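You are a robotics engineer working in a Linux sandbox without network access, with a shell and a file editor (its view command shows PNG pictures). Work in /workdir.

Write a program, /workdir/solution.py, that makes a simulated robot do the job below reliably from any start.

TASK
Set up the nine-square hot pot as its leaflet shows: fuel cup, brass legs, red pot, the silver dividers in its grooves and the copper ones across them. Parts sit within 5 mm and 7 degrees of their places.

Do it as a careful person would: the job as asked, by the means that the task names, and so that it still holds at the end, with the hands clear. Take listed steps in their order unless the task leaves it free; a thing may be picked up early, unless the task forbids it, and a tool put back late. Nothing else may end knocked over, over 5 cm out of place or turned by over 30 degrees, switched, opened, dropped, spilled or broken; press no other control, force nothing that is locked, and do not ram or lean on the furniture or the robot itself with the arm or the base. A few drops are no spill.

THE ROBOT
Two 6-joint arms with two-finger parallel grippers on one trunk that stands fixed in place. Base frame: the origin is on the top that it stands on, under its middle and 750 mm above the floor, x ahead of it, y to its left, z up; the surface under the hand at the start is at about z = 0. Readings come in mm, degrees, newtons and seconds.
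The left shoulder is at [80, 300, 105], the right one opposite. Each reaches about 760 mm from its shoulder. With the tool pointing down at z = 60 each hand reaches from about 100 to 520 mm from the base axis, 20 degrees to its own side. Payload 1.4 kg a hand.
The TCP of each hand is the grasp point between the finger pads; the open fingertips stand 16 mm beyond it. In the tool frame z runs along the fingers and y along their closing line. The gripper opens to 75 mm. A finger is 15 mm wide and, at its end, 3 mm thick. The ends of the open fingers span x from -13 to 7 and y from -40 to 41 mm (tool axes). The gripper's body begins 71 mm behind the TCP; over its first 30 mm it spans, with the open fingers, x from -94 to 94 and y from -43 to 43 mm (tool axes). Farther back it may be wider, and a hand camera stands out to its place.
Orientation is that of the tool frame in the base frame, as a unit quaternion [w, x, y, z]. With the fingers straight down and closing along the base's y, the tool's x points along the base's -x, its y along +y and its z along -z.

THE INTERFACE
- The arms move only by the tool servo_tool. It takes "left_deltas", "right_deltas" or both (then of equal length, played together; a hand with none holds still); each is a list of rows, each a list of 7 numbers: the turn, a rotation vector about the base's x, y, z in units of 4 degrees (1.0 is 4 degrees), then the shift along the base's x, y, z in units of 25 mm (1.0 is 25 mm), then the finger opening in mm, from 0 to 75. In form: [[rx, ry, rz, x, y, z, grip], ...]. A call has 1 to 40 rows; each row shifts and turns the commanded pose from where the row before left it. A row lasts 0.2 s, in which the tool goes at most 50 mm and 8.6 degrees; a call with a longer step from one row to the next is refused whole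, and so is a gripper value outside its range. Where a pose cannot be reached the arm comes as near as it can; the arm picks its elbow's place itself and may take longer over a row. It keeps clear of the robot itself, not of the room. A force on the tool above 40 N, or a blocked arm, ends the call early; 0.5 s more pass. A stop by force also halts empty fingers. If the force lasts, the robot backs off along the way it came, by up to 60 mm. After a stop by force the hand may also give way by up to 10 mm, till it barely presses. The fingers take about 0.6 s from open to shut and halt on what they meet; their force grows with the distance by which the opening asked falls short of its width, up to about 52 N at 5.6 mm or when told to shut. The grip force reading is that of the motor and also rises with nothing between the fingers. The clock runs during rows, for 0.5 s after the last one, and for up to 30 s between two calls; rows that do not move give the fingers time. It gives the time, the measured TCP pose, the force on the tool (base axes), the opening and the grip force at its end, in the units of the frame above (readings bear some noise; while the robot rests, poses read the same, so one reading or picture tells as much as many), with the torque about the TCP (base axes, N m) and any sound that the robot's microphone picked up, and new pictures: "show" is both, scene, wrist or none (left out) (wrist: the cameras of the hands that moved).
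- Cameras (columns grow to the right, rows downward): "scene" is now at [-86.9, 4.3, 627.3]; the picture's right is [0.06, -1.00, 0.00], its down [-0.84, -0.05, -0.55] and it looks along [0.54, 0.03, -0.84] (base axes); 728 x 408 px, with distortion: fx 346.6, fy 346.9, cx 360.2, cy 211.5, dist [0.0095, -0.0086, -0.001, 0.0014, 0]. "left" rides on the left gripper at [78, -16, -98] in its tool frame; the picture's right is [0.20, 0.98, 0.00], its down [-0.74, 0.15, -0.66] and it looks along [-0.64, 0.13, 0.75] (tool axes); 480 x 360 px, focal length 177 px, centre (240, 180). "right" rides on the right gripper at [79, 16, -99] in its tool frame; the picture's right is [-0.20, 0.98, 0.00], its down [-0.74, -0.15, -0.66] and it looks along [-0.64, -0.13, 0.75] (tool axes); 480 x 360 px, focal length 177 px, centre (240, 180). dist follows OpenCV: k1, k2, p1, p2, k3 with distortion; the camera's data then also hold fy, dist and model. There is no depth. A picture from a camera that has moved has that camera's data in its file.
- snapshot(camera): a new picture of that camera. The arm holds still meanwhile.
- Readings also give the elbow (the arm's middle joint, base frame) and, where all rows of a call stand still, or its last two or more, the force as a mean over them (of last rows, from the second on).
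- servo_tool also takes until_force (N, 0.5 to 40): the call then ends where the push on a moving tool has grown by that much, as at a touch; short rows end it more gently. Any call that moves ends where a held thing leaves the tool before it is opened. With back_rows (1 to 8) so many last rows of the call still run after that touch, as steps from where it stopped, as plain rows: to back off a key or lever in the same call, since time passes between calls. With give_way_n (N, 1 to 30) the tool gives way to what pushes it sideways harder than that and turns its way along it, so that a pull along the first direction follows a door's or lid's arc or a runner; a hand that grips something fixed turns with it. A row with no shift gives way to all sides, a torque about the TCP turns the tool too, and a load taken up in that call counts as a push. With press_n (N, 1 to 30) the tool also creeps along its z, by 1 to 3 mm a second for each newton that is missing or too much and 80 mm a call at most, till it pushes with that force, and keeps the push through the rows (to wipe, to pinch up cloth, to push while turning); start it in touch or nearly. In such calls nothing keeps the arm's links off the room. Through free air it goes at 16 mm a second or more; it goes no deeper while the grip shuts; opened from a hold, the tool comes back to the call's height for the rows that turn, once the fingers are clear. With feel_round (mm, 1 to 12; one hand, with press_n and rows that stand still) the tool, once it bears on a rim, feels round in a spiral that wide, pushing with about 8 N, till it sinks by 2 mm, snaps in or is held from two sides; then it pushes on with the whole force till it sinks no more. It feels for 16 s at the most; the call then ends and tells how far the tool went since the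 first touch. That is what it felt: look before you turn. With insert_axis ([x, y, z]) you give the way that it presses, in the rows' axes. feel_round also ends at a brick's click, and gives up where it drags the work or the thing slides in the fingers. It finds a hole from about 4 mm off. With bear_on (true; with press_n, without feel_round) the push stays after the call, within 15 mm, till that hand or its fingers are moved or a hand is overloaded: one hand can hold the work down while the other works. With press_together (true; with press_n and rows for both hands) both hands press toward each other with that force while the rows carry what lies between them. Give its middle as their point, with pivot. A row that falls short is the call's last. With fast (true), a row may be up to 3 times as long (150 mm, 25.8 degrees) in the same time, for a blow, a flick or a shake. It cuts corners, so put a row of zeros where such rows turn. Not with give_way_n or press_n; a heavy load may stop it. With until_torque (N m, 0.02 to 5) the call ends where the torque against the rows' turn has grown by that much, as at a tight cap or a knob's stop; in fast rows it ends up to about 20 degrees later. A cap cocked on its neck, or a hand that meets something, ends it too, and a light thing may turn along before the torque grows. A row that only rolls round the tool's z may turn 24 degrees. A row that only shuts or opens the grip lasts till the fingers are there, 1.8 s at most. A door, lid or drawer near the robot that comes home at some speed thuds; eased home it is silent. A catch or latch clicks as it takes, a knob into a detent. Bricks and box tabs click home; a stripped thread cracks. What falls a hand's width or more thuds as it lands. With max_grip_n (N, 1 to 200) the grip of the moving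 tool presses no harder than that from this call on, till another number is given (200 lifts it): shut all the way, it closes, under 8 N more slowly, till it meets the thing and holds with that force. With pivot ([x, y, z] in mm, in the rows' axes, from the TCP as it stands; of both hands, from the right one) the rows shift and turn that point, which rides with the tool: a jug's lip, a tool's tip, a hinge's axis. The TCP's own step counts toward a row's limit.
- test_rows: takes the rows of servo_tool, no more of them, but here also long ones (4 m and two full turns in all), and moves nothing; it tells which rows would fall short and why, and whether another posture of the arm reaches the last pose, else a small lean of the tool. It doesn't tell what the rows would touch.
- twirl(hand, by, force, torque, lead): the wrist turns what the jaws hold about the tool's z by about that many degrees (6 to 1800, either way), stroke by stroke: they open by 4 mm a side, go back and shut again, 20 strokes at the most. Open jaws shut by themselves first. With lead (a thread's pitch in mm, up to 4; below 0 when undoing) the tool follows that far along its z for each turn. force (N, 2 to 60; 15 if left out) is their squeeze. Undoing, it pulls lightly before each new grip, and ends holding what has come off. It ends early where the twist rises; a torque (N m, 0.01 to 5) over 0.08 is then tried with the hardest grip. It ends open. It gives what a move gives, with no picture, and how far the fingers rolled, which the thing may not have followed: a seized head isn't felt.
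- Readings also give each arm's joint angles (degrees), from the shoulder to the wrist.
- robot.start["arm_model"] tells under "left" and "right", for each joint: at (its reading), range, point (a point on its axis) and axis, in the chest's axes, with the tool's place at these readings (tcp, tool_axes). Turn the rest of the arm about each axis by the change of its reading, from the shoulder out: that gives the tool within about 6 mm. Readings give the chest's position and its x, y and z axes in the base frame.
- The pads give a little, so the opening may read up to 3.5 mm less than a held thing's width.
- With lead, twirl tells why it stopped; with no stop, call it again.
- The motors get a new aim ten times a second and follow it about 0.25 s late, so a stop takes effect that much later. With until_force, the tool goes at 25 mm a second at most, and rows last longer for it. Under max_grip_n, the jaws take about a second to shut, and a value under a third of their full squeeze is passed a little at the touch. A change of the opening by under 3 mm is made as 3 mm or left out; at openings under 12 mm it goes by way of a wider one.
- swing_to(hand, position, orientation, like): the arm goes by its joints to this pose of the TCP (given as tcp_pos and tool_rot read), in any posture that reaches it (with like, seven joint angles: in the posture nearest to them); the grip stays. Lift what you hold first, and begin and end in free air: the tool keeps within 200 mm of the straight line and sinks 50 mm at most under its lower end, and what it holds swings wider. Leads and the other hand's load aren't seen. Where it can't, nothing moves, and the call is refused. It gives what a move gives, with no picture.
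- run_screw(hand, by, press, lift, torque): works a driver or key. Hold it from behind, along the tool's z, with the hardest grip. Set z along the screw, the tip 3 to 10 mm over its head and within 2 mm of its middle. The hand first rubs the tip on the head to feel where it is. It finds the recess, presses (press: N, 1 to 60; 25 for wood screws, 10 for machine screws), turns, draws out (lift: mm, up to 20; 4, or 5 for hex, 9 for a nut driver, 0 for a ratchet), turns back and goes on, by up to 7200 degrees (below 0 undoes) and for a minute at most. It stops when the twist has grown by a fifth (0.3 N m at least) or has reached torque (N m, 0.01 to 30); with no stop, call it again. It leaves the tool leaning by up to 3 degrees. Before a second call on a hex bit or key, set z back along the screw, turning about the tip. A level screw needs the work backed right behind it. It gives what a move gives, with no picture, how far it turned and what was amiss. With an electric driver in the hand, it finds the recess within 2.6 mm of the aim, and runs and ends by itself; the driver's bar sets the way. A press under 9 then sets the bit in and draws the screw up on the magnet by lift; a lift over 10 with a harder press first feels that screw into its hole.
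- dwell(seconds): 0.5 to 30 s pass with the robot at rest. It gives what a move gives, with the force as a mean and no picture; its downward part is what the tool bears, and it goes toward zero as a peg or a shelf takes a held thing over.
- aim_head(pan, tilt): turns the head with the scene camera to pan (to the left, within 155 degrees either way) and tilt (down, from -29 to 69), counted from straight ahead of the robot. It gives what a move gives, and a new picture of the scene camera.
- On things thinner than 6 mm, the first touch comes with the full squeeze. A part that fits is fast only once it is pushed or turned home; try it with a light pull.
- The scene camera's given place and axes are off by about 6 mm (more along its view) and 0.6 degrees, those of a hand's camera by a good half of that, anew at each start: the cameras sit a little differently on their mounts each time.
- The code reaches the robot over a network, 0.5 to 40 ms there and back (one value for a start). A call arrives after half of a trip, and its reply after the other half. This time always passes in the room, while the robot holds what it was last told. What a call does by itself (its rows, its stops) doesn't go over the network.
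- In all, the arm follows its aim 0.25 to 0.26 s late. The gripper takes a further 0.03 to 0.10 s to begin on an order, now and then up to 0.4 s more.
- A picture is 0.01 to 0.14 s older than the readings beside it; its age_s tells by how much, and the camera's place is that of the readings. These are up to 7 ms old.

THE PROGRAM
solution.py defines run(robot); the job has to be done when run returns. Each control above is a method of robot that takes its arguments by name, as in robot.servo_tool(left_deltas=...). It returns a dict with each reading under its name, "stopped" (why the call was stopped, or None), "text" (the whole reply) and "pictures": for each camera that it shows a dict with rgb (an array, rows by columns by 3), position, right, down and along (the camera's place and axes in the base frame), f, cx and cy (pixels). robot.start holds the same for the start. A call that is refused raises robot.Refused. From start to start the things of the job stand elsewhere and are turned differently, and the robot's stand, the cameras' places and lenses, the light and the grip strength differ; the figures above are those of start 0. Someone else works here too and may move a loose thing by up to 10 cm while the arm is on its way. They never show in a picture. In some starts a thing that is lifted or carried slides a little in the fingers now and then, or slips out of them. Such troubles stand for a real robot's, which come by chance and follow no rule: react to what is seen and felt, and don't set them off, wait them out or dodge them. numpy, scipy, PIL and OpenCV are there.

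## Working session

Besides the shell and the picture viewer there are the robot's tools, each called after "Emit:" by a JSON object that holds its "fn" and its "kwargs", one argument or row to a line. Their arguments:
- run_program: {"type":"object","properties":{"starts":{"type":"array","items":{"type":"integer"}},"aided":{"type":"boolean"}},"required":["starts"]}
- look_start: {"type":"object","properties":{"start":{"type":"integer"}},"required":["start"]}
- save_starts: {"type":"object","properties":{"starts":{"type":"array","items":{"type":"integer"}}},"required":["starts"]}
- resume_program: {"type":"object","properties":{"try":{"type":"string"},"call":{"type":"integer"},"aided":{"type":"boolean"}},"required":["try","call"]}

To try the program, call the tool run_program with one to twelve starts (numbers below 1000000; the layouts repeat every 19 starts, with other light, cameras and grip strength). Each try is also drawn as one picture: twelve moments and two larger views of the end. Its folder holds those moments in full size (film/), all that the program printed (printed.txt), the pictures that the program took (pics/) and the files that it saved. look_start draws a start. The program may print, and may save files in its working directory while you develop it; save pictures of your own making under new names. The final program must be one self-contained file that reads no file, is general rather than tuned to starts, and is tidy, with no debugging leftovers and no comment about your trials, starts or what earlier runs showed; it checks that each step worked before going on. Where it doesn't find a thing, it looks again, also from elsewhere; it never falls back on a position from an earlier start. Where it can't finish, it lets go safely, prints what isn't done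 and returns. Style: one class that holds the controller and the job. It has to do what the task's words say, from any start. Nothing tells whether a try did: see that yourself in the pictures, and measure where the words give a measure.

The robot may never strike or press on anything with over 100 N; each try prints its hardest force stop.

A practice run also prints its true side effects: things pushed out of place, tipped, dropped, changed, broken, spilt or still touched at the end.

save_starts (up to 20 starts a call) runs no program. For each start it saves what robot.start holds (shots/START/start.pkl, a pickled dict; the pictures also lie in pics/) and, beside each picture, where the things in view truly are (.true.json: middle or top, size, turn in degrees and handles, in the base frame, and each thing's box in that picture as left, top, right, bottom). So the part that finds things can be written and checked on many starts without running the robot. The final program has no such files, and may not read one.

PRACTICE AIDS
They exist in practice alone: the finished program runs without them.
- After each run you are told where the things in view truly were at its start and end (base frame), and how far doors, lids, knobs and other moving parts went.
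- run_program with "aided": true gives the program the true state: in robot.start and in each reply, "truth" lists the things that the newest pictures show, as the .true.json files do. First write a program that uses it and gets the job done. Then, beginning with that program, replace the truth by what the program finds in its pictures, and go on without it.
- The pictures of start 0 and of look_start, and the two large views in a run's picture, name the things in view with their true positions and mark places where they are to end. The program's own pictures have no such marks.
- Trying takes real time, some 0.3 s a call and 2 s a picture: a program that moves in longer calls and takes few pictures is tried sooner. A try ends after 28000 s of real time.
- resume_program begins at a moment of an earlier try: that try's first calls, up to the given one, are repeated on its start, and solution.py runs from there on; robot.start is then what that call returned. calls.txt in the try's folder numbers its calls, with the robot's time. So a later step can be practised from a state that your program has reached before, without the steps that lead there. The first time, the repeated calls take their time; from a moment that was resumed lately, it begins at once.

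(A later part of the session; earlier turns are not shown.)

```bash
cd /workdir; ls; ls runs | tail -30; wc -l src/*.py dev/*.py; cat src/p1.py
```

```text
bak
dev
pics
runs
shots
solution.py
src
start0
002_start1
003_start0
004_start17
005_start17
006_start2
007_start13
007_start14
007_start15
007_start7
007_start9
008_start0
008_start1
009_start1
010_start10
010_start11
010_start12
010_start15
010_start16
010_start17
010_start18
010_start3
010_start4
010_start5
010_start6
010_start8
   535 src/p1.py
   326 src/p2.py
   543 src/p3.py
    91 dev/base.py
    23 dev/cal17.py
    15 dev/d1.py
    22 dev/d2.py
    16 dev/d3.py
    12 dev/d4.py
   106 dev/devlog.py
    44 dev/e2.py
    40 dev/e3.py
     9 dev/ed.py
    19 dev/fake.py
    23 dev/kin0.py
    11 dev/lay.py
     7 dev/mk.py
    57 dev/models.py
    18 dev/mont.py
    12 dev/odd.py
    28 dev/rep.py
    27 dev/s1.py
    14 dev/s2.py
    23 dev/show.py
    53 dev/sim.py
    18 dev/t1.py
    30 dev/t10.py
    13 dev/t11.py
    11 dev/t12.py
    38 dev/t13.py
    12 dev/t2.py
    13 dev/t3.py
    25 dev/t4.py
    10 dev/t5.py
    13 dev/t6.py
    58 dev/t7.py
     8 dev/t8.py
    15 dev/t9.py
    15 dev/tab.py
   188 dev/vis.py
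  2541 total
"""Sets up the nine-square hot pot: fuel cup, brass legs, red pot, silver and copper dividers.

The arms' readings are too rough for the fits of this job, so every thing, camera and arm is a
frame in one Kalman filter, which is fed by fitting edge models of the things to the pictures.
Each part is planned, picked, measured in the hand, lined up over its seat, lowered by feel and
checked. Lengths are in mm and angles in degrees; a twist is a shift and a rotation vector (rad).
"""
import functools
import itertools
import math
from types import SimpleNamespace as Record

import cv2
import numpy as np
from scipy.ndimage import gaussian_filter1d
from scipy.spatial import ConvexHull
from scipy.spatial.distance import cdist


# ---------------------------------------------------------------------------------- rigid motion

def pose(x=0.0, y=0.0, z=0.0, yaw=0.0, pitch=0.0, roll=0.0):
    a, b, c = math.radians(yaw), math.radians(pitch), math.radians(roll)
    ca, sa, cb, sb, cc, sc = (f(v) for v in (a, b, c) for f in (math.cos, math.sin))
    return np.array([[ca * cb, ca * sb * sc - sa * cc, ca * sb * cc + sa * sc, x],
                     [sa * cb, sa * sb * sc + ca * cc, sa * sb * cc - ca * sc, y],
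                     [-sb, cb * sc, cb * cc, z], [0, 0, 0, 1]])


def from_axes(position, axes):
    T = pose(*position)
    u, _, v = np.linalg.svd(np.transpose(axes))
    T[:3, :3] = u @ v
    return T


def from_twist(twist):
    T = np.eye(4)
    T[:3, :3] = cv2.Rodrigues(np.array(twist[3:], float))[0]
    T[:3, 3] = twist[:3]
    return T


def invert(T):
    result = np.eye(4)
    result[:3, :3] = T[:3, :3].T
    result[:3, 3] = -T[:3, 3] @ T[:3, :3]
    return result


def difference(A, B):
    """The shift and the turn, in the parent's axes, that take pose A to pose B."""
    turn = cv2.Rodrigues(B[:3, :3] @ A[:3, :3].T)[0].ravel()
    return np.concatenate([B[:3, 3] - A[:3, 3], turn])


def displaced(T, twist):
    """The pose shifted, and turned about its own origin, in the parent's axes."""
    result = from_twist(twist)
    result[:3, :3] = result[:3, :3] @ T[:3, :3]
    result[:3, 3] += T[:3, 3]
    return result


def size(twist):
    """The length of a twist in mm and its angle in degrees."""
    return np.linalg.norm(twist[:3]), math.degrees(np.linalg.norm(twist[3:]))


def adjoint(T):
    result = np.zeros((6, 6))
    result[:3, :3] = result[3:, 3:] = T[:3, :3]
    result[:3, 3:] = np.cross(T[:3, 3], T[:3, :3].T).T
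    return result


def apply(T, points):
    return points @ T[:3, :3].T + T[:3, 3]


def raised(T, height):
    return pose(z=height) @ T


def backed(T, distance):
    """A tool's pose, drawn back along its fingers."""
    return T @ pose(z=-distance)


def spread(x, y, z, roll, pitch, yaw):
    """Standard deviations of a frame's twist, from mm and degrees."""
    return np.array([x, y, z, *np.radians([roll, pitch, yaw])])


# ------------------------------------------------------------------------------------- the robot

SIDE = {'left': 1, 'right': -1}
OTHER = {'left': 'right', 'right': 'left'}
LOW = np.array([-148, -88, 26, -88, 2, -118.0])
HIGH = np.array([173, 118, 175, 88, 178, 118.0])
PARKED = np.array([-40, 0, 92, 78, 90, 0.0])
UPPER_ARM, FOREARM, FOREARM_BEND = 264.0, math.hypot(245, 60), math.degrees(math.atan2(60, 245))
DOWN = pose(pitch=180)
WRIST_TO_TOOL = DOWN @ pose(44, 0, 166.3)
FINGER_BALLS = 28
MAST = np.array([[0, 0, 15, 60]] + [[-0.15 * z, 0, z, 32] for z in range(60, 600, 35)])


def links(hand, q):
    """Shoulder, elbow and wrist points, and the tool's pose, at the joint angles q."""
    s = SIDE[hand]
    shoulder = pose(60, 300 * s, 105, yaw=-s * q[0]) @ pose(20, pitch=q[1])
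    elbow = shoulder @ pose(z=UPPER_ARM, pitch=q[2] - 90)
    wrist = elbow @ pose(245, 0, 60, pitch=q[3] - 90)
    tool = wrist @ pose(z=-74, roll=s * (q[4] - 90)) @ pose(yaw=s * q[5]) @ WRIST_TO_TOOL
    return shoulder[:3, 3], elbow[:3, 3], wrist[:3, 3], tool


def forward(hand, q):
    return links(hand, q)[3]


def joints(hand, T):
    """The joint angles for a tool pose; out of reach, the arm is stretched towards it."""
    s = SIDE[hand]
    W = pose(-60, -300 * s, -105) @ T @ invert(WRIST_TO_TOOL)
    azimuth = math.degrees(math.atan2(W[1, 3], W[0, 3]))
    W = pose(yaw=-azimuth) @ W
    pitch = math.atan2(W[0, 2], W[2, 2])
    lean = -math.asin(max(-1.0, min(1.0, W[1, 2])))
    roll = math.atan2(W[1, 0], W[1, 1])
    u, v = W[0, 3] - 20 + 74 * math.sin(pitch), W[2, 3] + 74 * math.cos(pitch)
    cosine = (u * u + v * v - UPPER_ARM ** 2 - FOREARM ** 2) / (2 * UPPER_ARM * FOREARM)
    bend = math.acos(max(-1.0, min(1.0, cosine)))
    sag = math.atan2(FOREARM * math.sin(bend), UPPER_ARM + FOREARM * math.cos(bend))
    q1, q2 = math.degrees(math.atan2(u, v) - sag), math.degrees(bend) + FOREARM_BEND
    return np.array([-s * azimuth, q1, q2, math.degrees(pitch) + 180 - q1 - q2,
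                     90 + s * math.degrees(lean), s * math.degrees(roll)])


def room(q):
    """Degrees left to the nearest joint limit."""
    return min((q - LOW).min(), (HIGH - q).min())


def camera_mount(hand):
    s = SIDE[hand]
    return from_axes([79, -16.4 * s, -99.55],
                     [[.2028 * s, .9792, 0], [-.7382, .1528 * s, -.657], [-.6433, .1333 * s, .7538]])


def hand_balls(hand, opening):
    """Balls (x, y, z, radius) in the tool frame that cover fingers, body and camera."""
    finger = [(4, 12, 3), (-4, 12, 3), (3, 3, 4), (-11, 2, 4), (2, -9, 5), (-21, -9, 5),
              (-1, -22, 8), (-32, -21, 6), (-3, -38, 11), (-44, -35, 7), (-6, -56, 14),
              (-34, -54, 14), (-60, -51, 9), (-76, -63, 10)]
    balls = [(x, s * (opening / 2 + r), z, r) for x, z, r in finger for s in (1, -1)]
    balls += [(x, y, -92, 25) for x in (-76, -44, -12) for y in (-26, 0, 26)]
    balls += [(x, -14 * SIDE[hand], z, r) for x, z, r in ((22, -108, 18), (52, -112, 18), (87, -108, 27))]
    balls += [(-44, 0, -128, 40), (-44, 0, -166, 42)]
    return np.array(balls, float)


# ---------------------------------------------------------------------------------------- shapes

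def circle(radius, z, sides):
    angle = np.linspace(0, 2 * np.pi, sides + 1)
    radius *= 1 + (np.pi / sides) ** 2 / 3
    return np.c_[radius * np.cos(angle), radius * np.sin(angle), np.full(sides + 1, z)]


def rectangle(x0, x1, y0, y1, z):
    return np.array([[x0, y0, z], [x1, y0, z], [x1, y1, z], [x0, y1, z], [x0, y0, z]], float)


def lattice(xs, ys):
    return np.array([(x, y, 0) for x in xs for y in ys], float)


def sectors(loops):
    """The convex pieces of a ring whose cross-section runs through the given loops."""
    return [np.concatenate([loop[i:i + 2] for loop in loops]) for i in range(len(loops[0]) - 1)]


def pieces(lines, length=9.0):
    """Polylines cut into short straight pieces, as an array of end-point pairs."""
    result = []
    for line in lines:
        for a, b in zip(np.array(line, float), np.array(line[1:], float)):
            stops = np.linspace(a, b, max(1, round(np.linalg.norm(b - a) / length)) + 1)
            result += zip(stops, stops[1:])
    return np.array(result).reshape(-1, 2, 3)


def shape(lines, solids, **skin):
    """A model: edge pieces and coloured points to be seen, and convex solids that hide and obstruct."""
    hulls = [ConvexHull(points).equations for points in solids]
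    hulls = [hull[np.unique(hull.round(2), axis=0, return_index=True)[1]] for hull in hulls]
    faces = max(map(len, hulls))
    corners = np.concatenate(solids)
    centre = (corners.min(0) + corners.max(0)) / 2
    return Record(edges=pieces(lines), planes=np.array([np.resize(hull, (faces, 4)) for hull in hulls]),
                  skin=skin, centre=centre, radius=np.linalg.norm(corners - centre, axis=1).max())


def flat_shape(outline, polygons, thickness, colour):
    def faces(points):
        return [np.array([(x, s * thickness / 2, z) for x, z in points]) for s in (1, -1)]

    front, back = faces(outline + outline[:1])
    inside = [spot for spot in itertools.product(range(-84, 85, 12), range(4, 92, 11))
              if cv2.pointPolygonTest(np.array(outline, 'f4'), spot, True) > 2.5]
    return shape([front, back, *zip(front[1:], back[1:])], [np.concatenate(faces(p)) for p in polygons],
                 **({colour: np.concatenate(faces(inside))} if colour else {}))


def plate_shape():
    disc = [circle(103, z, 64) for z in (12, 0)]
    ring = [(34.4, 12), (34.4, 21), (31.4, 21), (28.9, 18), (28.9, 12)]
    lines = disc + [circle(r, z, 24) for r, z in ring]
    solids = [np.r_[circle(103, 0, 16), circle(103, 12, 16)] * [.99, .99, 1]]
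    solids += sectors([circle(r, z, 12) for r, z in ring])
    socket = [(51, 96.2, 9, 12), (51, 96.2, 9, 27), (54.2, 93.2, 5.8, 27), (56.1, 91.1, 3.8, 24),
              (56.1, 91.1, 3.8, 12)]
    for yaw in (45, 135, 225, 315):
        loops = [apply(pose(yaw=yaw), rectangle(a, b, -w, w, z)) for a, b, w, z in socket]
        lines += loops[:4] + list(zip(loops[0][1:], loops[1][1:]))
        solids += sectors(loops)
    return shape(lines, solids, dark=np.r_[circle(45, 12, 12), circle(98, 12, 20)])


def cup_shape():
    wall = [(28, 0), (28, 38), (25.8, 38), (25.8, 34.8)]
    solids = sectors([circle(r, z, 12) for r, z in wall[:3] + [(25.8, 0)]])
    solids.append(np.r_[circle(25.8, 0, 12), circle(25.8, 34.8, 12)])
    return shape([circle(r, z, 24) for r, z in wall], solids, blue=np.r_[circle(9, 35, 6), circle(20, 35, 12)])


def pot_shape():
    wall = [(100.6, 5), (100.6, 64), (96.4, 64), (94.5, 6)]
    lines = [circle(r, z, 64) for r, z in wall]
    solids = sectors([circle(r, z, 32) for r, z in wall[:3] + [(96.4, 5)]])
    solids.append(np.r_[circle(96, 0, 16), circle(96, 6, 16)])
    for end in (1, -1):
        handle = np.array([[97, 26.3, 58], [131.2, 20.5, 58], [131.2, -20.5, 58], [97, -26.3, 58]])
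        handle = np.r_[handle, handle - [0, 0, 9]] * [end, 1, 1]
        lines += [handle[:4], handle[4:]]
        solids.append(handle)
        for side, (out, lip, inner) in itertools.product((1, -1), ((26.6, 28.7, 30.9), (39, 36.9, 34.7))):
            front = np.array([[79.5, out, 6], [79.5, out, 48], [79.5, lip, 48], [79.5, inner, 44.8],
                              [79.5, inner, 6]])
            back = np.c_[np.sqrt(96.4 ** 2 - front[:, 1] ** 2), front[:, 1:]]
            front, back = front * [end, side, 1], back * [end, side, 1]
            lines += [front[:2], front[3:], back[:2]] + [[front[i], back[i]] for i in (0, 1, 3)]
            solids.append(np.r_[front, back])
    return shape(lines, solids, red=np.r_[circle(101, 20, 24), circle(101, 42, 24)],
                 dark=lattice((-125, -110, 110, 125), (-15, 0, 15)) + [0, 0, 58])


def leg_shape():
    o = [(-17, 0), (17, 0), (17, 19), (39, 64), (39, 92), (35, 92), (28.3, 82), (28.3, 76), (-31.5, 76),
         (-17, 18)]
    polygons = [o[:3] + o[9:], o[2:4] + [(39, 76)] + o[8:], [(39, 75), *o[4:7], (28.3, 75)]]
    return flat_shape(o, polygons, 7, 'brass')


def divider_shape(slots_up):
    o = [(-88, 0), (88, 0), (88, 47.5), (85.5, 52)]
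    for x in (GRID, -GRID):
        o += [(x + 5, 52), (x + 2.1, 46.5), (x + 2.1, 26), (x - 2.1, 26), (x - 2.1, 46.5), (x - 5, 52)]
    o += [(-85.5, 52), (-88, 47.5)]
    polygons = [o[:2] + [(88, 26), (-88, 26)]]
    polygons += [teeth + [(teeth[0][0], 25), (teeth[-1][0], 25)] for teeth in (o[2:6], o[8:12], o[14:])]
    outline, *polygons = [[(x, z if slots_up else 52 - z) for x, z in p] for p in [o] + polygons]
    return flat_shape(outline, polygons, 3, None if slots_up else 'red')


def rack_shape():
    lines = [rectangle(-95, 95, -114.5, 114.5, z) for z in (0, 8)]
    solids = [np.concatenate(lines)]
    slots = [(-94, 2.1), (-59, 2.1), (-24, 2.1), (11, 2.1), (51.5, 4), (94.5, 4)]
    sides = [-112] + [y + s * w for y, w in slots for s in (-1, 1)] + [112]
    for a, b in zip(sides[::2], sides[1::2]):
        top = rectangle(-93, 93, a + 1.9 * (a > -112), b - 1.9 * (b < 112), 22)
        waist = rectangle(-93, 93, a, b, 19)
        lines += [top] + [edge for edge in (waist[:2], waist[2:4]) if abs(edge[0, 1]) < 112]
        solids.append(np.r_[top, waist, rectangle(-93, 93, a, b, 8)])
    tops = lattice(range(-88, 89, 22), (-107, -85, -68, -50, -33, -15, 2, 20, 40, 62, 84, 107))
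    return shape(lines, solids, blue=tops + [0, 0, 22])


def gripper_shape(hand, opening):
    """The fingers' edges as the hand's own camera sees them, and what hides its view."""
    tip_in, tip_out, knee = (7.16, -.6, 12.09), (7.05, 2.85, 13.23), (7.52, 7.31, -13.48)
    bulge, root, heel = (6.79, 23.81, -50.96), (7.22, 3.63, -57.01), (-4.96, -.47, 11.57)
    ends = {-SIDE[hand]: [(7.14, 25.84, -62.86), (8.47, 4.43, -63.52)], SIDE[hand]: [(6.39, 23.87, -71.49)]}
    wedge = [tip_in, tip_out, knee, bulge, heel, (-5, 3, 12), (7, 0, -72), (7, 27, -72), (-88, 0, -72),
             (-88, 27, -72)]
    lines, solids = [], [np.r_[rectangle(-88, 9, -50, 50, -105), rectangle(-88, 9, -50, 50, -63)]]
    for s, end in ends.items():
        inner = [root, tip_in] + [heel, (-49.7, 2.17, -37.4)] * (opening > 30)
        outer, inner, solid = [(np.array(points) + [0, opening / 2, 0]) * [1, s, 1]
                               for points in ([tip_out, knee, bulge] + end, inner, wedge)]
        lines += [outer, inner]
        solids.append(solid)
    return shape(lines, solids)


# ---------------------------------------------------------------------------------- the hot pot

def from_above(x, y, z, yaw, tilt):
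    """A tool pose on a part, fingers down; with a tilt above zero the camera dips."""
    return pose(x, y, z, yaw=yaw, pitch=-tilt) @ pose(-4) @ DOWN


def grasp(T, width, opening, slide, cost=0.0, tilt=None, press=0):
    """A way to hold a part: the tool's pose on it, and how the part may slide (in tool axes).

    Only a grasp with a tilt can seat the part. With press, the fingers go on to what it lies on.
    """
    return Record(pose=T, width=width, opening=opening, slide=spread(*slide), cost=cost, press=press,
                  seating=np.inf if tilt is None else ((tilt - 18) / 12) ** 2)


def face_grasps(thickness, opening, seating, others):
    """Grasps on the faces of a flat part, at spots (x, z, cost) that can seat it and at others."""
    def at(x, z, cost, yaw, tilt, seats):
        return grasp(from_above(x, 0, z, yaw, tilt), thickness, opening, (3, .15, 3, .3, 3, .3), cost,
                     tilt if seats and tilt >= -15 else None)

    return ([at(*spot, yaw, tilt, True) for spot in seating for yaw in (0, 180) for tilt in range(-40, 61, 5)]
            + [at(*spot, yaw, tilt, False) for spot in others for yaw in (0, 180) for tilt in range(0, 360, 15)])


def edge_grasps(thickness, width, yaw, spots):
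    """Grasps across the width of a flat part that lies on its side."""
    depths = [(20 - thickness / 2, 5, 4), (12 - thickness / 2, 0, 3)]
    return [grasp(pose(x, 0, z, roll=side) @ from_above(0, 0, height, yaw + flip, tilt), width, width + 18,
                  (3, .6, 2, 2, 4, 1.5), cost + extra + (tilt / 15) ** 2, press=press)
            for x, z, cost in spots for side in (90, -90) for flip in (0, 180)
            for height, press, extra in depths for tilt in (-25, -12, 0, 12, 25)]


def part(model, grasps, heavy=False, **facts):
    """A kind of part, with those of the grasps in which it stays clear of the gripper's body."""
    body = hand_balls('left', 0)[FINGER_BALLS:]
    points = model.edges[:, 0]
    return Record(shape=model, heavy=heavy, **facts, grasps=[
        g for g in grasps if (cdist(points, apply(g.pose, body[:, :3])) - body[:, 3]).min() > 4])


GRID = 32.9
DIVIDER_GRASPS = (
    face_grasps(3, 16, [(x, 36, abs(x) / 25) for x in (0, 10, -10, 24, -24, 40, -40, 54, -54, 78, -78)],
                [(x, z, 3) for x, z in ((74, 26), (-74, 26), (40, 16), (-40, 16))])
    + edge_grasps(3, 52, 0, [(0, 26, 0), (56, 26, 2), (-56, 26, 2)]))
DIVIDER = dict(base='pot', squeeze=200, sunk=14, hover=65, turns=(0, 180), play=spread(1, .4, .3, .7, .3, .3))
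KINDS = {
    'cup': part(
        cup_shape(),
        [grasp(from_above(0, 0, z, yaw, tilt), 56, 75, (2, .5, 3, 1, 3, .5), cost, tilt if z == 30 else None)
         for z, cost, tilts in ((30, 0, range(5, 60, 10)), (19, 2, range(60, 331, 30)), (10, 2, (150, 180, 210)))
         for yaw in range(0, 360, 20) for tilt in tilts],
        base='plate', seats=[pose(z=12)], turns=range(0, 360, 20), squeeze=25, sunk=0, hover=18, entry=9,
        play=spread(.6, .6, .2, .2, .2, .1)),
    'leg': part(
        leg_shape(),
        face_grasps(7, 26, [(0, 58, 0), (0, 46, 1)], [(x, z, 2) for x, z in ((0, 12), (26, 64), (-16, 64))])
        + edge_grasps(7, 34, 90, [(0, 9, 0)]),
        base='plate', seats=[pose(yaw=yaw) @ pose(73.5, 0, 12) for yaw in (45, 135, 225, 315)], turns=(0,),
        squeeze=200, sunk=14, hover=24, entry=15, play=spread(.4, .3, .2, 1.2, .7, .5)),
    'pot': part(
        pot_shape(),
        [grasp(pose(yaw=around) @ from_above(0, 98.5, 45, yaw, tilt), 4.2, 28, (4, .7, 3, 1.5, 3, 3), 0, tilt)
         for around in range(0, 360, 10) if abs((around + 90) % 180 - 90) <= 50
         for yaw in (0, 180) for tilt in range(0, 41, 10)],
        base='plate', seats=[pose(z=88)], turns=(0, 90, 180, 270), squeeze=200, sunk=0, hover=26, entry=16,
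        heavy=True, play=spread(.7, .7, .3, .2, .2, 1)),
    'silver': part(divider_shape(True), DIVIDER_GRASPS, seats=[pose(0, y, 6) for y in (GRID, -GRID)],
                   entry=42, **DIVIDER),
    'copper': part(divider_shape(False), DIVIDER_GRASPS, seats=[pose(x, 0, 6, yaw=90) for x in (GRID, -GRID)],
                   entry=58, **DIVIDER),
}
SHAPES = {'plate': plate_shape(), 'rack': rack_shape(), **{k: spec.shape for k, spec in KINDS.items()}}
RACKED = {'silver 1': (0, -94), 'silver 2': (0, -59), 'copper 1': (0, -24), 'copper 2': (0, 11),
          'leg 1': (-50, 51.5), 'leg 2': (42, 51.5), 'leg 3': (-50, 94.5), 'leg 4': (42, 94.5)}

# For the things on the table: a circle of edge (radius, height), a disc of colour (colour, radius,
# height), and the turn after which the thing looks the same again.
LOOKS = {'plate': Record(rim=(103, 12), disc=('dark', 95, 12), period=90),
         'pot': Record(rim=(98.5, 64), disc=None, period=180),
         'cup': Record(rim=(26, 37), disc=('blue', 22, 35), period=1),
         'rack': Record(rim=None, disc=('blue', 105, 25), period=360)}


def kind_of(name):
    return name.split()[0]


def gaps_between(hand, grasps, others):
    """The gaps between a hand in each of some grasps and the other hand in each of some others."""
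    def balls(side, g):
        local = hand_balls(side, g.opening)
        return np.c_[apply(g.pose, local[:, :3]), local[:, 3]]

    theirs = np.concatenate([balls(OTHER[hand], g) for g in others])
    gaps = [(cdist(own[:, :3], theirs[:, :3]) - own[:, 3:]).min(0) - theirs[:, 3]
            for own in (balls(hand, g) for g in grasps)]
    return np.reshape(gaps, (len(grasps), len(others), -1)).min(2)


def tightness(gap, least, ample):
    """The cost of having less than ample room."""
    return np.where(gap > least, 5 * np.square(np.maximum(ample - gap, 0) / (ample - least)), np.inf)


def cheapest(options, extra):
    """The option with the least cost, once its extra cost is added; None if all are endless."""
    best = None
    for option in sorted(options, key=lambda option: option.cost):
        if option.cost >= (best.cost if best else np.inf):
            break
        option.cost += extra(option)
        if option.cost < (best.cost if best else np.inf):
            best = option
    return best


# -------------------------------------------------------------------------------------- pictures

def project(view, points):
    """Pixels of points that are given in the camera's frame."""
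    depth = np.maximum(points[..., 2], 1)
    x, y = points[..., 0] / depth, points[..., 1] / depth
    k1, k2, p1, p2 = view.distortion
    r = np.minimum(x * x + y * y, 3)
    k = 1 + k1 * r + k2 * r * r
    bent = np.stack([x * k + 2 * p1 * x * y + p2 * (r + 2 * x * x),
                     y * k + 2 * p2 * x * y + p1 * (r + 2 * y * y)], -1)
    return bent * view.focal + view.centre


def hidden(points, eye, model, margin):
    """Which points the model's solids, grown by the margin, hide from the eye (all in its frame)."""
    rays = eye - points
    along = np.clip(((model.centre - points) * rays).sum(1) / (rays * rays).sum(1), 0, 1)
    result = np.linalg.norm(points + along[:, None] * rays - model.centre, axis=1) < model.radius + 3
    normals, offsets = model.planes[..., :3], model.planes[..., 3] - margin
    a = np.tensordot(points[result], normals, (1, 2)) + offsets
    b = normals @ eye + offsets
    cut = a / np.where(np.abs(a - b) < 1e-9, 1e-9, a - b)
    enter = np.where(a > 0, np.where(b > 0, 2, cut), 0).max(2)
    leave = np.where((b > 0) & (a <= 0), cut, 1).min(2)
    result[result] = (enter < leave).any(1)
    return result


def scan(view, T, edges, reach):
    """Samples the picture across edge pieces of a thing at pose T in the camera's frame.

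    Gives the offsets sampled (px), each piece's contrast at them, its weight, and how far it
    moves across itself for a twist of the thing.
    """
    ends = project(view, apply(T, edges))
    along = ends[:, 1] - ends[:, 0]
    length = np.linalg.norm(along, axis=1) + 1e-9
    normal = along[:, ::-1] * [-1, 1] / length[:, None]
    offsets = np.arange(-reach - 1, reach + 1.01, 0.5)
    grid = (ends.mean(1)[:, None, None] + along[:, None, None] * np.linspace(-.4, .4, 7)[:, None, None]
            + normal[:, None, None] * offsets[:, None])
    samples = cv2.remap(view.image, grid.astype('f4').reshape(len(edges), -1, 2), None, cv2.INTER_CUBIC,
                        borderMode=cv2.BORDER_REPLICATE).reshape(len(edges), 7, -1, 3).mean(1)
    contrast = np.linalg.norm(samples[:, 2:] - samples[:, :-2], axis=2)
    middle = edges.mean(1)
    seen = apply(T, middle)
    moved = project(view, seen[:, None] + 0.01 * T[:3, :3].T) - project(view, seen)[:, None]
    slope = (moved * normal[:, None]).sum(2) / 0.01
    return offsets[1:-1], contrast, np.minimum(length / 8, 1), np.c_[slope, np.cross(middle, slope)]


def nearest_edges(offsets, contrast, floor, width):
    """For each piece, the offset of the likeliest peak of contrast and how far to trust it."""
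    a, b, c = contrast[:, :-2], contrast[:, 1:-1], contrast[:, 2:]
    peak = (b > a) & (b >= c) & (b > floor)
    place = np.where(peak, offsets[1:-1] + 0.25 * (a - c) / np.minimum(a - 2 * b + c, -1e-6), 0)
    trust = peak * b / (b + 2 * floor) * np.exp(-0.5 * (place / width) ** 2)
    best = np.arange(len(trust)), trust.argmax(1)
    return place[best], trust[best]


def edge_maps(view):
    """For eight directions, how clearly an edge of that direction runs near each pixel."""
    image = cv2.GaussianBlur(view.image, (0, 0), 0.8)
    gx, gy = (cv2.Sobel(image, cv2.CV_32F, *order) / 8 for order in ((1, 0), (0, 1)))
    strength = np.sqrt((gx * gx + gy * gy).sum(2))
    across = np.arctan2(2 * (gx * gy).sum(2), (gx * gx - gy * gy).sum(2)) / 2
    maps = np.array([strength / (strength + view.floor) * np.sin(across - k * np.pi / 8) ** 8
                     for k in range(8)], 'f4')
    maps = np.array([cv2.GaussianBlur(m, (0, 0), 1.2) for m in maps])
    return maps - maps.mean(0)


def colour_maps(rgb):
    """How much each pixel looks blue, brass, red (or copper) and dark."""
    r, g, b = cv2.GaussianBlur(rgb.astype('f4') + 6, (0, 0), 0.8).transpose(2, 0, 1)
    redder, greener = np.log(r / g), np.log(g / b)
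    maps = {'blue': (-redder - greener - 0.05) / 0.3, 'red': (redder - 0.35) / 0.2,
            'brass': (greener - np.abs(redder - 0.2) - 0.4) / 0.25,
            'dark': (0.85 - np.maximum(r, b) / np.median(r)) / 0.3}
    return {colour: np.clip(values, 0, 1) for colour, values in maps.items()}


def sample(image, pixels, *index):
    """The image's values at the pixels, and zero outside of it."""
    x, y = np.rint(pixels[..., 0]).astype(int), np.rint(pixels[..., 1]).astype(int)
    inside = (x >= 0) & (y >= 0) & (x < image.shape[-1]) & (y < image.shape[-2])
    return image[(*index, y * inside, x * inside)] * inside


def edge_score(view, maps, camera, edges, places):
    """How well edge pieces match the picture when shifted to each of the places."""
    ends = project(view, apply(invert(camera), edges + places[:, None, None]))
    along = ends[:, :, 1] - ends[:, :, 0]
    direction = np.rint(np.arctan2(along[..., 1], along[..., 0]) * 8 / np.pi).astype(int) % 8
    return sample(maps, ends.mean(2), direction).mean(1)


def colour_score(view, camera, skin, places):
    """How well coloured points match the picture when shifted to each of the places."""
    back = invert(camera)
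    scores = [sample(view.colours[colour], project(view, apply(back, points + places[:, None]))).mean(1)
              for colour, points in skin.items() if len(points)]
    return np.mean(scores, 0) if scores else np.zeros(len(places))
```

```bash
cd /workdir; cat src/p2.py
```

```text
# --------------------------------------------------------------------------------------- the job

STANDING = spread(40, 40, .15, .05, .05, 6)
ARM_PLAY = spread(.6, .6, .5, .12, .12, .15)
IMAGE_JITTER = spread(.1, .1, .1, .03, .03, .03)
NUDGED = spread(8, 8, 0, 0, 0, 4)
GOOD_FIT = 0.6
CLUTTER = 65
HEAD_TILT = 58
STAND_OFF = 62
HAND_OVER_COST = 12
LOAD_SAG = spread(3, 3, 3, 1.5, 1.5, .5)
LITTLE_SEEN = 12
NOWHERE = pose(z=-1000)


class HotPot:
    """The controller (estimation, planning, motion) and the job. Trouble raises RuntimeError."""

    def __init__(self, robot):
        self.robot = robot
        self.reading = robot.start
        self.goal = {hand: self.read_pose(hand) for hand in SIDE}
        self.command = dict(self.goal)
        self.opening = {hand: min(75.0, self.reading[f'{hand}_gripper_width']) for hand in SIDE}
        self.held = dict.fromkeys(SIDE)
        self.grasp = dict.fromkeys(SIDE)
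        self.seated = {}
        self.lost = {}
        self.bounds = None
        self.turn_costs = {}
        self.random = np.random.default_rng(0)
        self.frames = {}
        self.state, self.covariance = np.zeros(0), np.zeros((0, 0))
        for hand in SIDE:
            self.attach(f'{hand} base', None, pose(60, 300 * SIDE[hand]), spread(4, 4, 3, .4, .4, .1))
            self.attach(f'{hand} joints', f'{hand} base', None, np.radians([1.2, 1.2, 1.2, 2.2, 1.5, 2.5]))
            self.attach(f'{hand} sag', f'{hand} joints', pose(), np.zeros(6))
            self.attach(hand, f'{hand} sag', pose(), ARM_PLAY)
            self.attach(f'{hand} camera', hand, camera_mount(hand), spread(3, 2.2, 3, .25, .25, .25))
        self.attach('scene camera', None, pose(), np.zeros(6))

    # ---- frames and their uncertainty

    def attach(self, name, parent, rest, sigma):
        """Sets a frame anew, at the given pose in its parent and with the given uncertainty."""
        if name in self.frames:
            slot = self.frames[name].slot
        else:
            slot = slice(len(self.state), len(self.state) + 6)
            self.state, self.covariance = np.pad(self.state, (0, 6)), np.pad(self.covariance, (0, 6))
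        self.frames[name] = Record(parent=parent, rest=rest, slot=slot)
        self.state[slot] = self.covariance[slot] = self.covariance[:, slot] = 0
        self.loosen(name, sigma)

    def loosen(self, name, sigma, axes=np.eye(4)):
        """Adds to a frame's uncertainty, given in the axes of a pose in that frame."""
        slot, root = self.frames[name].slot, adjoint(axes) * sigma
        self.covariance[slot, slot] += root @ root.T

    def local(self, name):
        """A frame's pose in its parent."""
        frame = self.frames[name]
        if frame.rest is not None:
            return frame.rest @ from_twist(self.state[frame.slot])
        hand = kind_of(name)
        q = self.read_joints(hand) + np.degrees(self.state[frame.slot])
        return invert(self.frames[frame.parent].rest) @ forward(hand, q)

    def where(self, name):
        return pose() if name is None else self.where(self.frames[name].parent) @ self.local(name)

    def sensitivity(self, name):
        """The frame's twist in the base frame for each change of the state."""
        if name is None:
            return np.zeros((6, len(self.state)))
        frame = self.frames[name]
        result = self.sensitivity(frame.parent)
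        result[:, frame.slot] = adjoint(self.where(name))
        if frame.rest is None:
            hand = kind_of(name)
            q = self.read_joints(hand) + np.degrees(self.state[frame.slot])
            back = invert(forward(hand, q))
            nudged = [difference(pose(), back @ forward(hand, q + step)) for step in np.eye(6) * 0.05]
            result[:, frame.slot] = result[:, frame.slot] @ np.transpose(nudged) / math.radians(0.05)
        return result

    def things(self):
        return [name for name in self.frames if kind_of(name) in SHAPES]

    def read_pose(self, hand):
        w, *axis = self.reading[f'{hand}_tool_rot']
        sine = np.linalg.norm(axis) + 1e-12
        return from_twist([*self.reading[f'{hand}_tcp_pos'], *np.multiply(axis, 2 * math.atan2(sine, w) / sine)])

    def read_joints(self, hand):
        return joints(hand, self.read_pose(hand))

    def read_push(self, hand):
        """The upward force on the tool."""
        return self.reading.get(f'{hand}_mean force', self.reading[f'{hand}_ft_force'])[2]

    def read_width(self, hand):
        return self.reading[f'{hand}_gripper_width']

    def arm_errors(self, hand):
        """What is known of an arm's errors: at its base, in its joints and at its tool."""
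        base = self.local(f'{hand} base') @ invert(self.frames[f'{hand} base'].rest)
        offsets = np.degrees(self.state[self.frames[f'{hand} joints'].slot])
        return base, offsets, self.local(f'{hand} sag') @ self.local(hand)

    def motors(self, hand, T):
        """The joint readings at which the tool is truly at T."""
        base, offsets, tip = self.arm_errors(hand)
        return joints(hand, invert(base) @ T @ invert(tip)) - offsets

    def tool_at(self, hand, q):
        base, offsets, tip = self.arm_errors(hand)
        return base @ forward(hand, q + offsets) @ tip

    # ---- seeing

    def make_view(self, camera, picture):
        image = np.sqrt(picture['rgb'].astype('f4') + 6)
        smooth = cv2.blur(image, (1, 3))
        grain = np.median(np.linalg.norm(smooth[:, 1:] - smooth[:, :-1], axis=2))
        return Record(camera=camera, rgb=picture['rgb'], image=image, floor=max(0.15, 1.5 * grain),
                      colours=colour_maps(picture['rgb']),
                      focal=np.array([picture['f'], picture.get('fy', picture['f'])]),
                      centre=np.array([picture['cx'], picture['cy']]) - 0.5,
                      distortion=picture.get('dist', np.zeros(4))[:4])

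    def snapshot(self, camera):
        return self.make_view(camera, self.robot.snapshot(camera=camera)['pictures'][camera])

    def aim_head(self, pan, tilt):
        self.reading = self.robot.aim_head(pan=pan, tilt=tilt)
        picture = self.reading['pictures']['scene']
        axes = [picture[key] for key in ('right', 'down', 'along')]
        self.attach('scene camera', None, from_axes(picture['position'], axes), spread(4, 4, 7, .5, .5, .5))
        return self.make_view('scene', picture)

    def features(self, name):
        """A thing's edge pieces and coloured points; the rack's include those of the parts in it."""
        model = SHAPES[kind_of(name)]
        edges, skin = model.edges, dict(model.skin)
        for part in self.things():
            if name == 'rack' == self.frames[part].parent:
                model, T = SHAPES[kind_of(part)], self.local(part)
                edges = np.r_[edges, apply(T, model.edges)]
                for colour, points in model.skin.items():
                    skin[colour] = np.r_[skin.get(colour, points[:0]), apply(T, points)]
        return edges, skin

    def unhidden(self, view, points, hiders):
        """Which points the camera sees past the hiders and the arms, and at which pixels."""
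        camera = self.where(f'{view.camera} camera')
        eye, seen = camera[:3, 3], apply(invert(camera), points)
        pixels = project(view, seen)
        clear = (seen[:, 2] > 20) & (pixels > 3).all(1) & (pixels < np.array(view.rgb.shape[1::-1]) - 4).all(1)
        hiders = [(SHAPES[kind_of(name)], self.where(name), -0.3) for name in hiders]
        for hand in SIDE:
            if hand == view.camera:
                hiders.append((gripper_shape(hand, self.read_width(hand)), self.where(hand), 0.5))
                continue
            balls = self.balls_now(hand)
            rays = points - eye
            along = np.clip(rays @ (balls[:, :3] - eye).T / (rays * rays).sum(1)[:, None], 0, 1)
            miss = np.linalg.norm(eye + along[..., None] * rays[:, None] - balls[:, :3], axis=2)
            clear &= (miss > balls[:, 3]).all(1)
        for model, place, margin in hiders:
            back = invert(place)
            clear[clear] = ~hidden(apply(back, points[clear]), apply(back, eye), model, margin)
        return clear, pixels

    def visible(self, view, name, hiders):
        """Those of a thing's features that the camera should see."""
        T, (edges, skin) = self.where(name), self.features(name)
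        points = np.tensordot([[.8, .2], [.2, .8]], edges, (1, 1)).reshape(-1, 3)
        clear, pixels = self.unhidden(view, apply(T, points), hiders)
        first, second = pixels.reshape(2, -1, 2)
        edges = edges[clear.reshape(2, -1).all(0) & (np.linalg.norm(first - second, axis=1) > 1)]
        return edges, {colour: points[self.unhidden(view, apply(T, points), hiders)[0]]
                       for colour, points in skin.items()}

    def fit(self, view, name, reach=14, edges=None):
        """Updates the filter by fitting a thing's edges to a picture; tells how well they match."""
        camera = f'{view.camera} camera'
        self.attach('lens', camera, pose(), IMAGE_JITTER)
        start, chosen = self.state.copy(), edges
        for stage, width in enumerate((reach, min(reach, 4), 1.5, 1.8, 1.2, 0.9, 0.7, 0.7)):
            place = self.where(name)
            if edges is None and stage in (0, 2, 4):
                chosen = self.visible(view, name, self.things())[0]
            if len(chosen) < 6:
                self.state = start
                return Record(share=0.0, amount=0.0, surprise=0.0)
            T = invert(self.where('lens')) @ place
            J = adjoint(invert(place)) @ (self.sensitivity(name) - self.sensitivity('lens'))
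            prior = J @ self.covariance @ J.T
            inverse, mean = np.linalg.inv(prior), J @ (start - self.state)
            if stage < 3:
                twist = self.feel_about(view, T, chosen, mean, prior, width)
            else:
                offsets, contrast, weight, slope = scan(view, T, chosen, 4)
                miss, trust = nearest_edges(offsets, contrast, view.floor, width)
                gain = trust * weight
                gain /= 0.25 * max(1.0, gain.sum() / 25)
                information = slope.T @ (slope * gain[:, None])
                twist = np.linalg.solve(information + inverse, slope.T @ (gain * miss) + inverse @ mean)
            update = self.covariance @ J.T @ inverse
            self.state = start + update @ (twist - mean)
        self.covariance = self.covariance - update @ (prior - np.linalg.inv(information + inverse)) @ update.T
        self.covariance = (self.covariance + self.covariance.T) / 2
        matched = (trust > 0) & (np.abs(miss) < 0.8)
        return Record(share=np.average(matched, weights=weight), amount=weight.sum(),
                      surprise=math.sqrt((twist - mean) @ inverse @ (twist - mean)))

    def feel_about(self, view, T, edges, mean, prior, width):
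        """Searches the likely twists, to some px either way, for the one that matches best."""
        offsets, contrast, weight, slope = scan(view, T, edges, round(2.5 * width) + 2)
        root = np.linalg.cholesky(prior)
        slope = slope @ root
        moves = slope.T @ slope / len(slope)
        if np.trace(moves) < (width / 3) ** 2:
            return np.zeros(6)
        response = contrast / (contrast + 3 * view.floor) * weight[:, None]
        blur = max(1.2, width / 3)
        response = gaussian_filter1d(response, blur) - 0.6 * gaussian_filter1d(response, 4 * blur)
        centre, cloud = np.zeros(6), np.linalg.inv(np.eye(6) / 2 + moves / width ** 2)
        mean = np.linalg.solve(root, mean)
        for _ in range(7):
            tries = self.random.multivariate_normal(centre, cloud, 1200)
            column = np.clip(np.rint((tries @ slope.T - offsets[0]) * 2).astype(int), 0, len(offsets) - 1)
            score = response[np.arange(len(slope)), column].sum(1) * min(1, 60 / weight.sum())
            best = tries[np.argsort(0.08 * np.square(tries - mean).sum(1) - score)[:50]]
            centre, cloud = best.mean(0), 1.5 * np.cov(best.T)
        return root @ centre

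    def in_sight(self, view, name):
        """Whether enough of a thing should show in a picture to measure it."""
        T = invert(self.where(f'{view.camera} camera')) @ self.where(name)
        ends = project(view, apply(T, self.visible(view, name, self.things())[0]))
        return np.minimum(np.linalg.norm(ends[:, 0] - ends[:, 1], axis=1) / 8, 1).sum() > LITTLE_SEEN

    def memory(self):
        return self.state.copy(), self.covariance.copy(), dict(self.frames)

    def recall(self, memory):
        self.state, self.covariance, self.frames = memory[0].copy(), memory[1].copy(), dict(memory[2])

    def see(self, view, name, *doubt, reach=14):
        """Measures a thing in a picture, and keeps the result only if it is a good match."""
        before = self.memory()
        if doubt:
            self.loosen(*doubt)
        result = self.fit(view, name, reach)
        if result.share >= GOOD_FIT and result.surprise < 5:
            return True
        self.recall(before)
        return False

    def search(self, view, name):
        """Looks for a thing that stands anywhere on the table."""
        looks, camera, maps = LOOKS[name], self.where(f'{view.camera} camera'), edge_maps(view)
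        places = lattice(range(110, 580, 4), range(-520, 521, 4))
        score = np.zeros(len(places))
        if looks.rim:
            rim = pieces([circle(*looks.rim, 32)], 30)
            score += 3 * np.concatenate([edge_score(view, maps, camera, rim, chunk)
                                         for chunk in np.array_split(places, 8)])
        if looks.disc:
            colour, radius, height = looks.disc
            for scale, factor in ((0.4, 0.4), (0.8, 0.6), (1.6, -0.6)):
                score += factor * colour_score(view, camera, {colour: circle(scale * radius, height, 12)}, places)
        before, guesses = self.memory(), []
        for _ in range(3 if looks.rim else 1):
            centre = places[score.argmax()]
            score[np.linalg.norm(places - centre, axis=1) < 40] = -9
            guess = pose(*centre), range(0, looks.period, 3)
            if not looks.rim:
                rough = self.best_pose(view, maps, name, pose(*centre), range(0, 360, 6), range(-90, 91, 9), 0)
                guess = rough[1], range(-9, 10, 2)
            guesses.append(self.best_pose(view, maps, name, *guess, range(-8, 9, 2), 3))
        self.attach(name, None, max(guesses, key=lambda guess: guess[0])[1], STANDING)
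        if self.see(view, name, reach=2):
            return True
        self.recall(before)
        return False

    def best_pose(self, view, maps, name, T, yaws, steps, edge_weight):
        """Of the poses turned and shifted from T, the one that matches a picture best, with its score."""
        camera = self.where(f'{view.camera} camera')
        places = T[:3, 3] + lattice(steps, steps)
        family = [other for other in self.things() if self.frames[other].parent == name] + [name]
        best = -9, T
        for count, yaw in enumerate(yaws):
            turned = pose(yaw=yaw) @ pose(*-T[:3, 3]) @ T
            if count % 4 == 0:
                self.attach(name, None, pose(*T[:3, 3]) @ turned, STANDING)
                edges, skin = self.visible(view, name, family)
            score = colour_score(view, camera, {c: apply(turned, points) for c, points in skin.items()}, places)
            if edge_weight and len(edges):
                score += edge_weight * edge_score(view, maps, camera, apply(turned, edges), places)
            if score.max() > best[0]:
                best = score.max(), pose(*places[score.argmax()]) @ turned
        return best

    def stock_rack(self):
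        self.attach('rack', None, NOWHERE, STANDING)
        for name, (x, y) in RACKED.items():
            self.attach(name, 'rack', pose(x, y, 8), spread(1.5, .3, .1, 1, .1, .2))

    # ---- planning

    def arm_balls(self, hand, q, carried):
        """Balls (x, y, z, radius) over an arm at the joint readings q, the carried ones first."""
        base, offsets, tip = self.arm_errors(hand)
        shoulder, elbow, wrist, tool = links(hand, q + offsets)
        arm = np.r_[np.linspace(shoulder, elbow, 6)[1:], np.linspace(elbow, wrist, 6)[1:]]
        centres = apply(base, np.r_[apply(tool @ tip, carried[:, :3]), arm])
        return np.c_[centres, np.r_[carried[:, 3], [45] * 4, 58, [42] * 5]]

    def balls_now(self, hand):
        return self.arm_balls(hand, self.read_joints(hand), hand_balls(hand, self.read_width(hand)))
```

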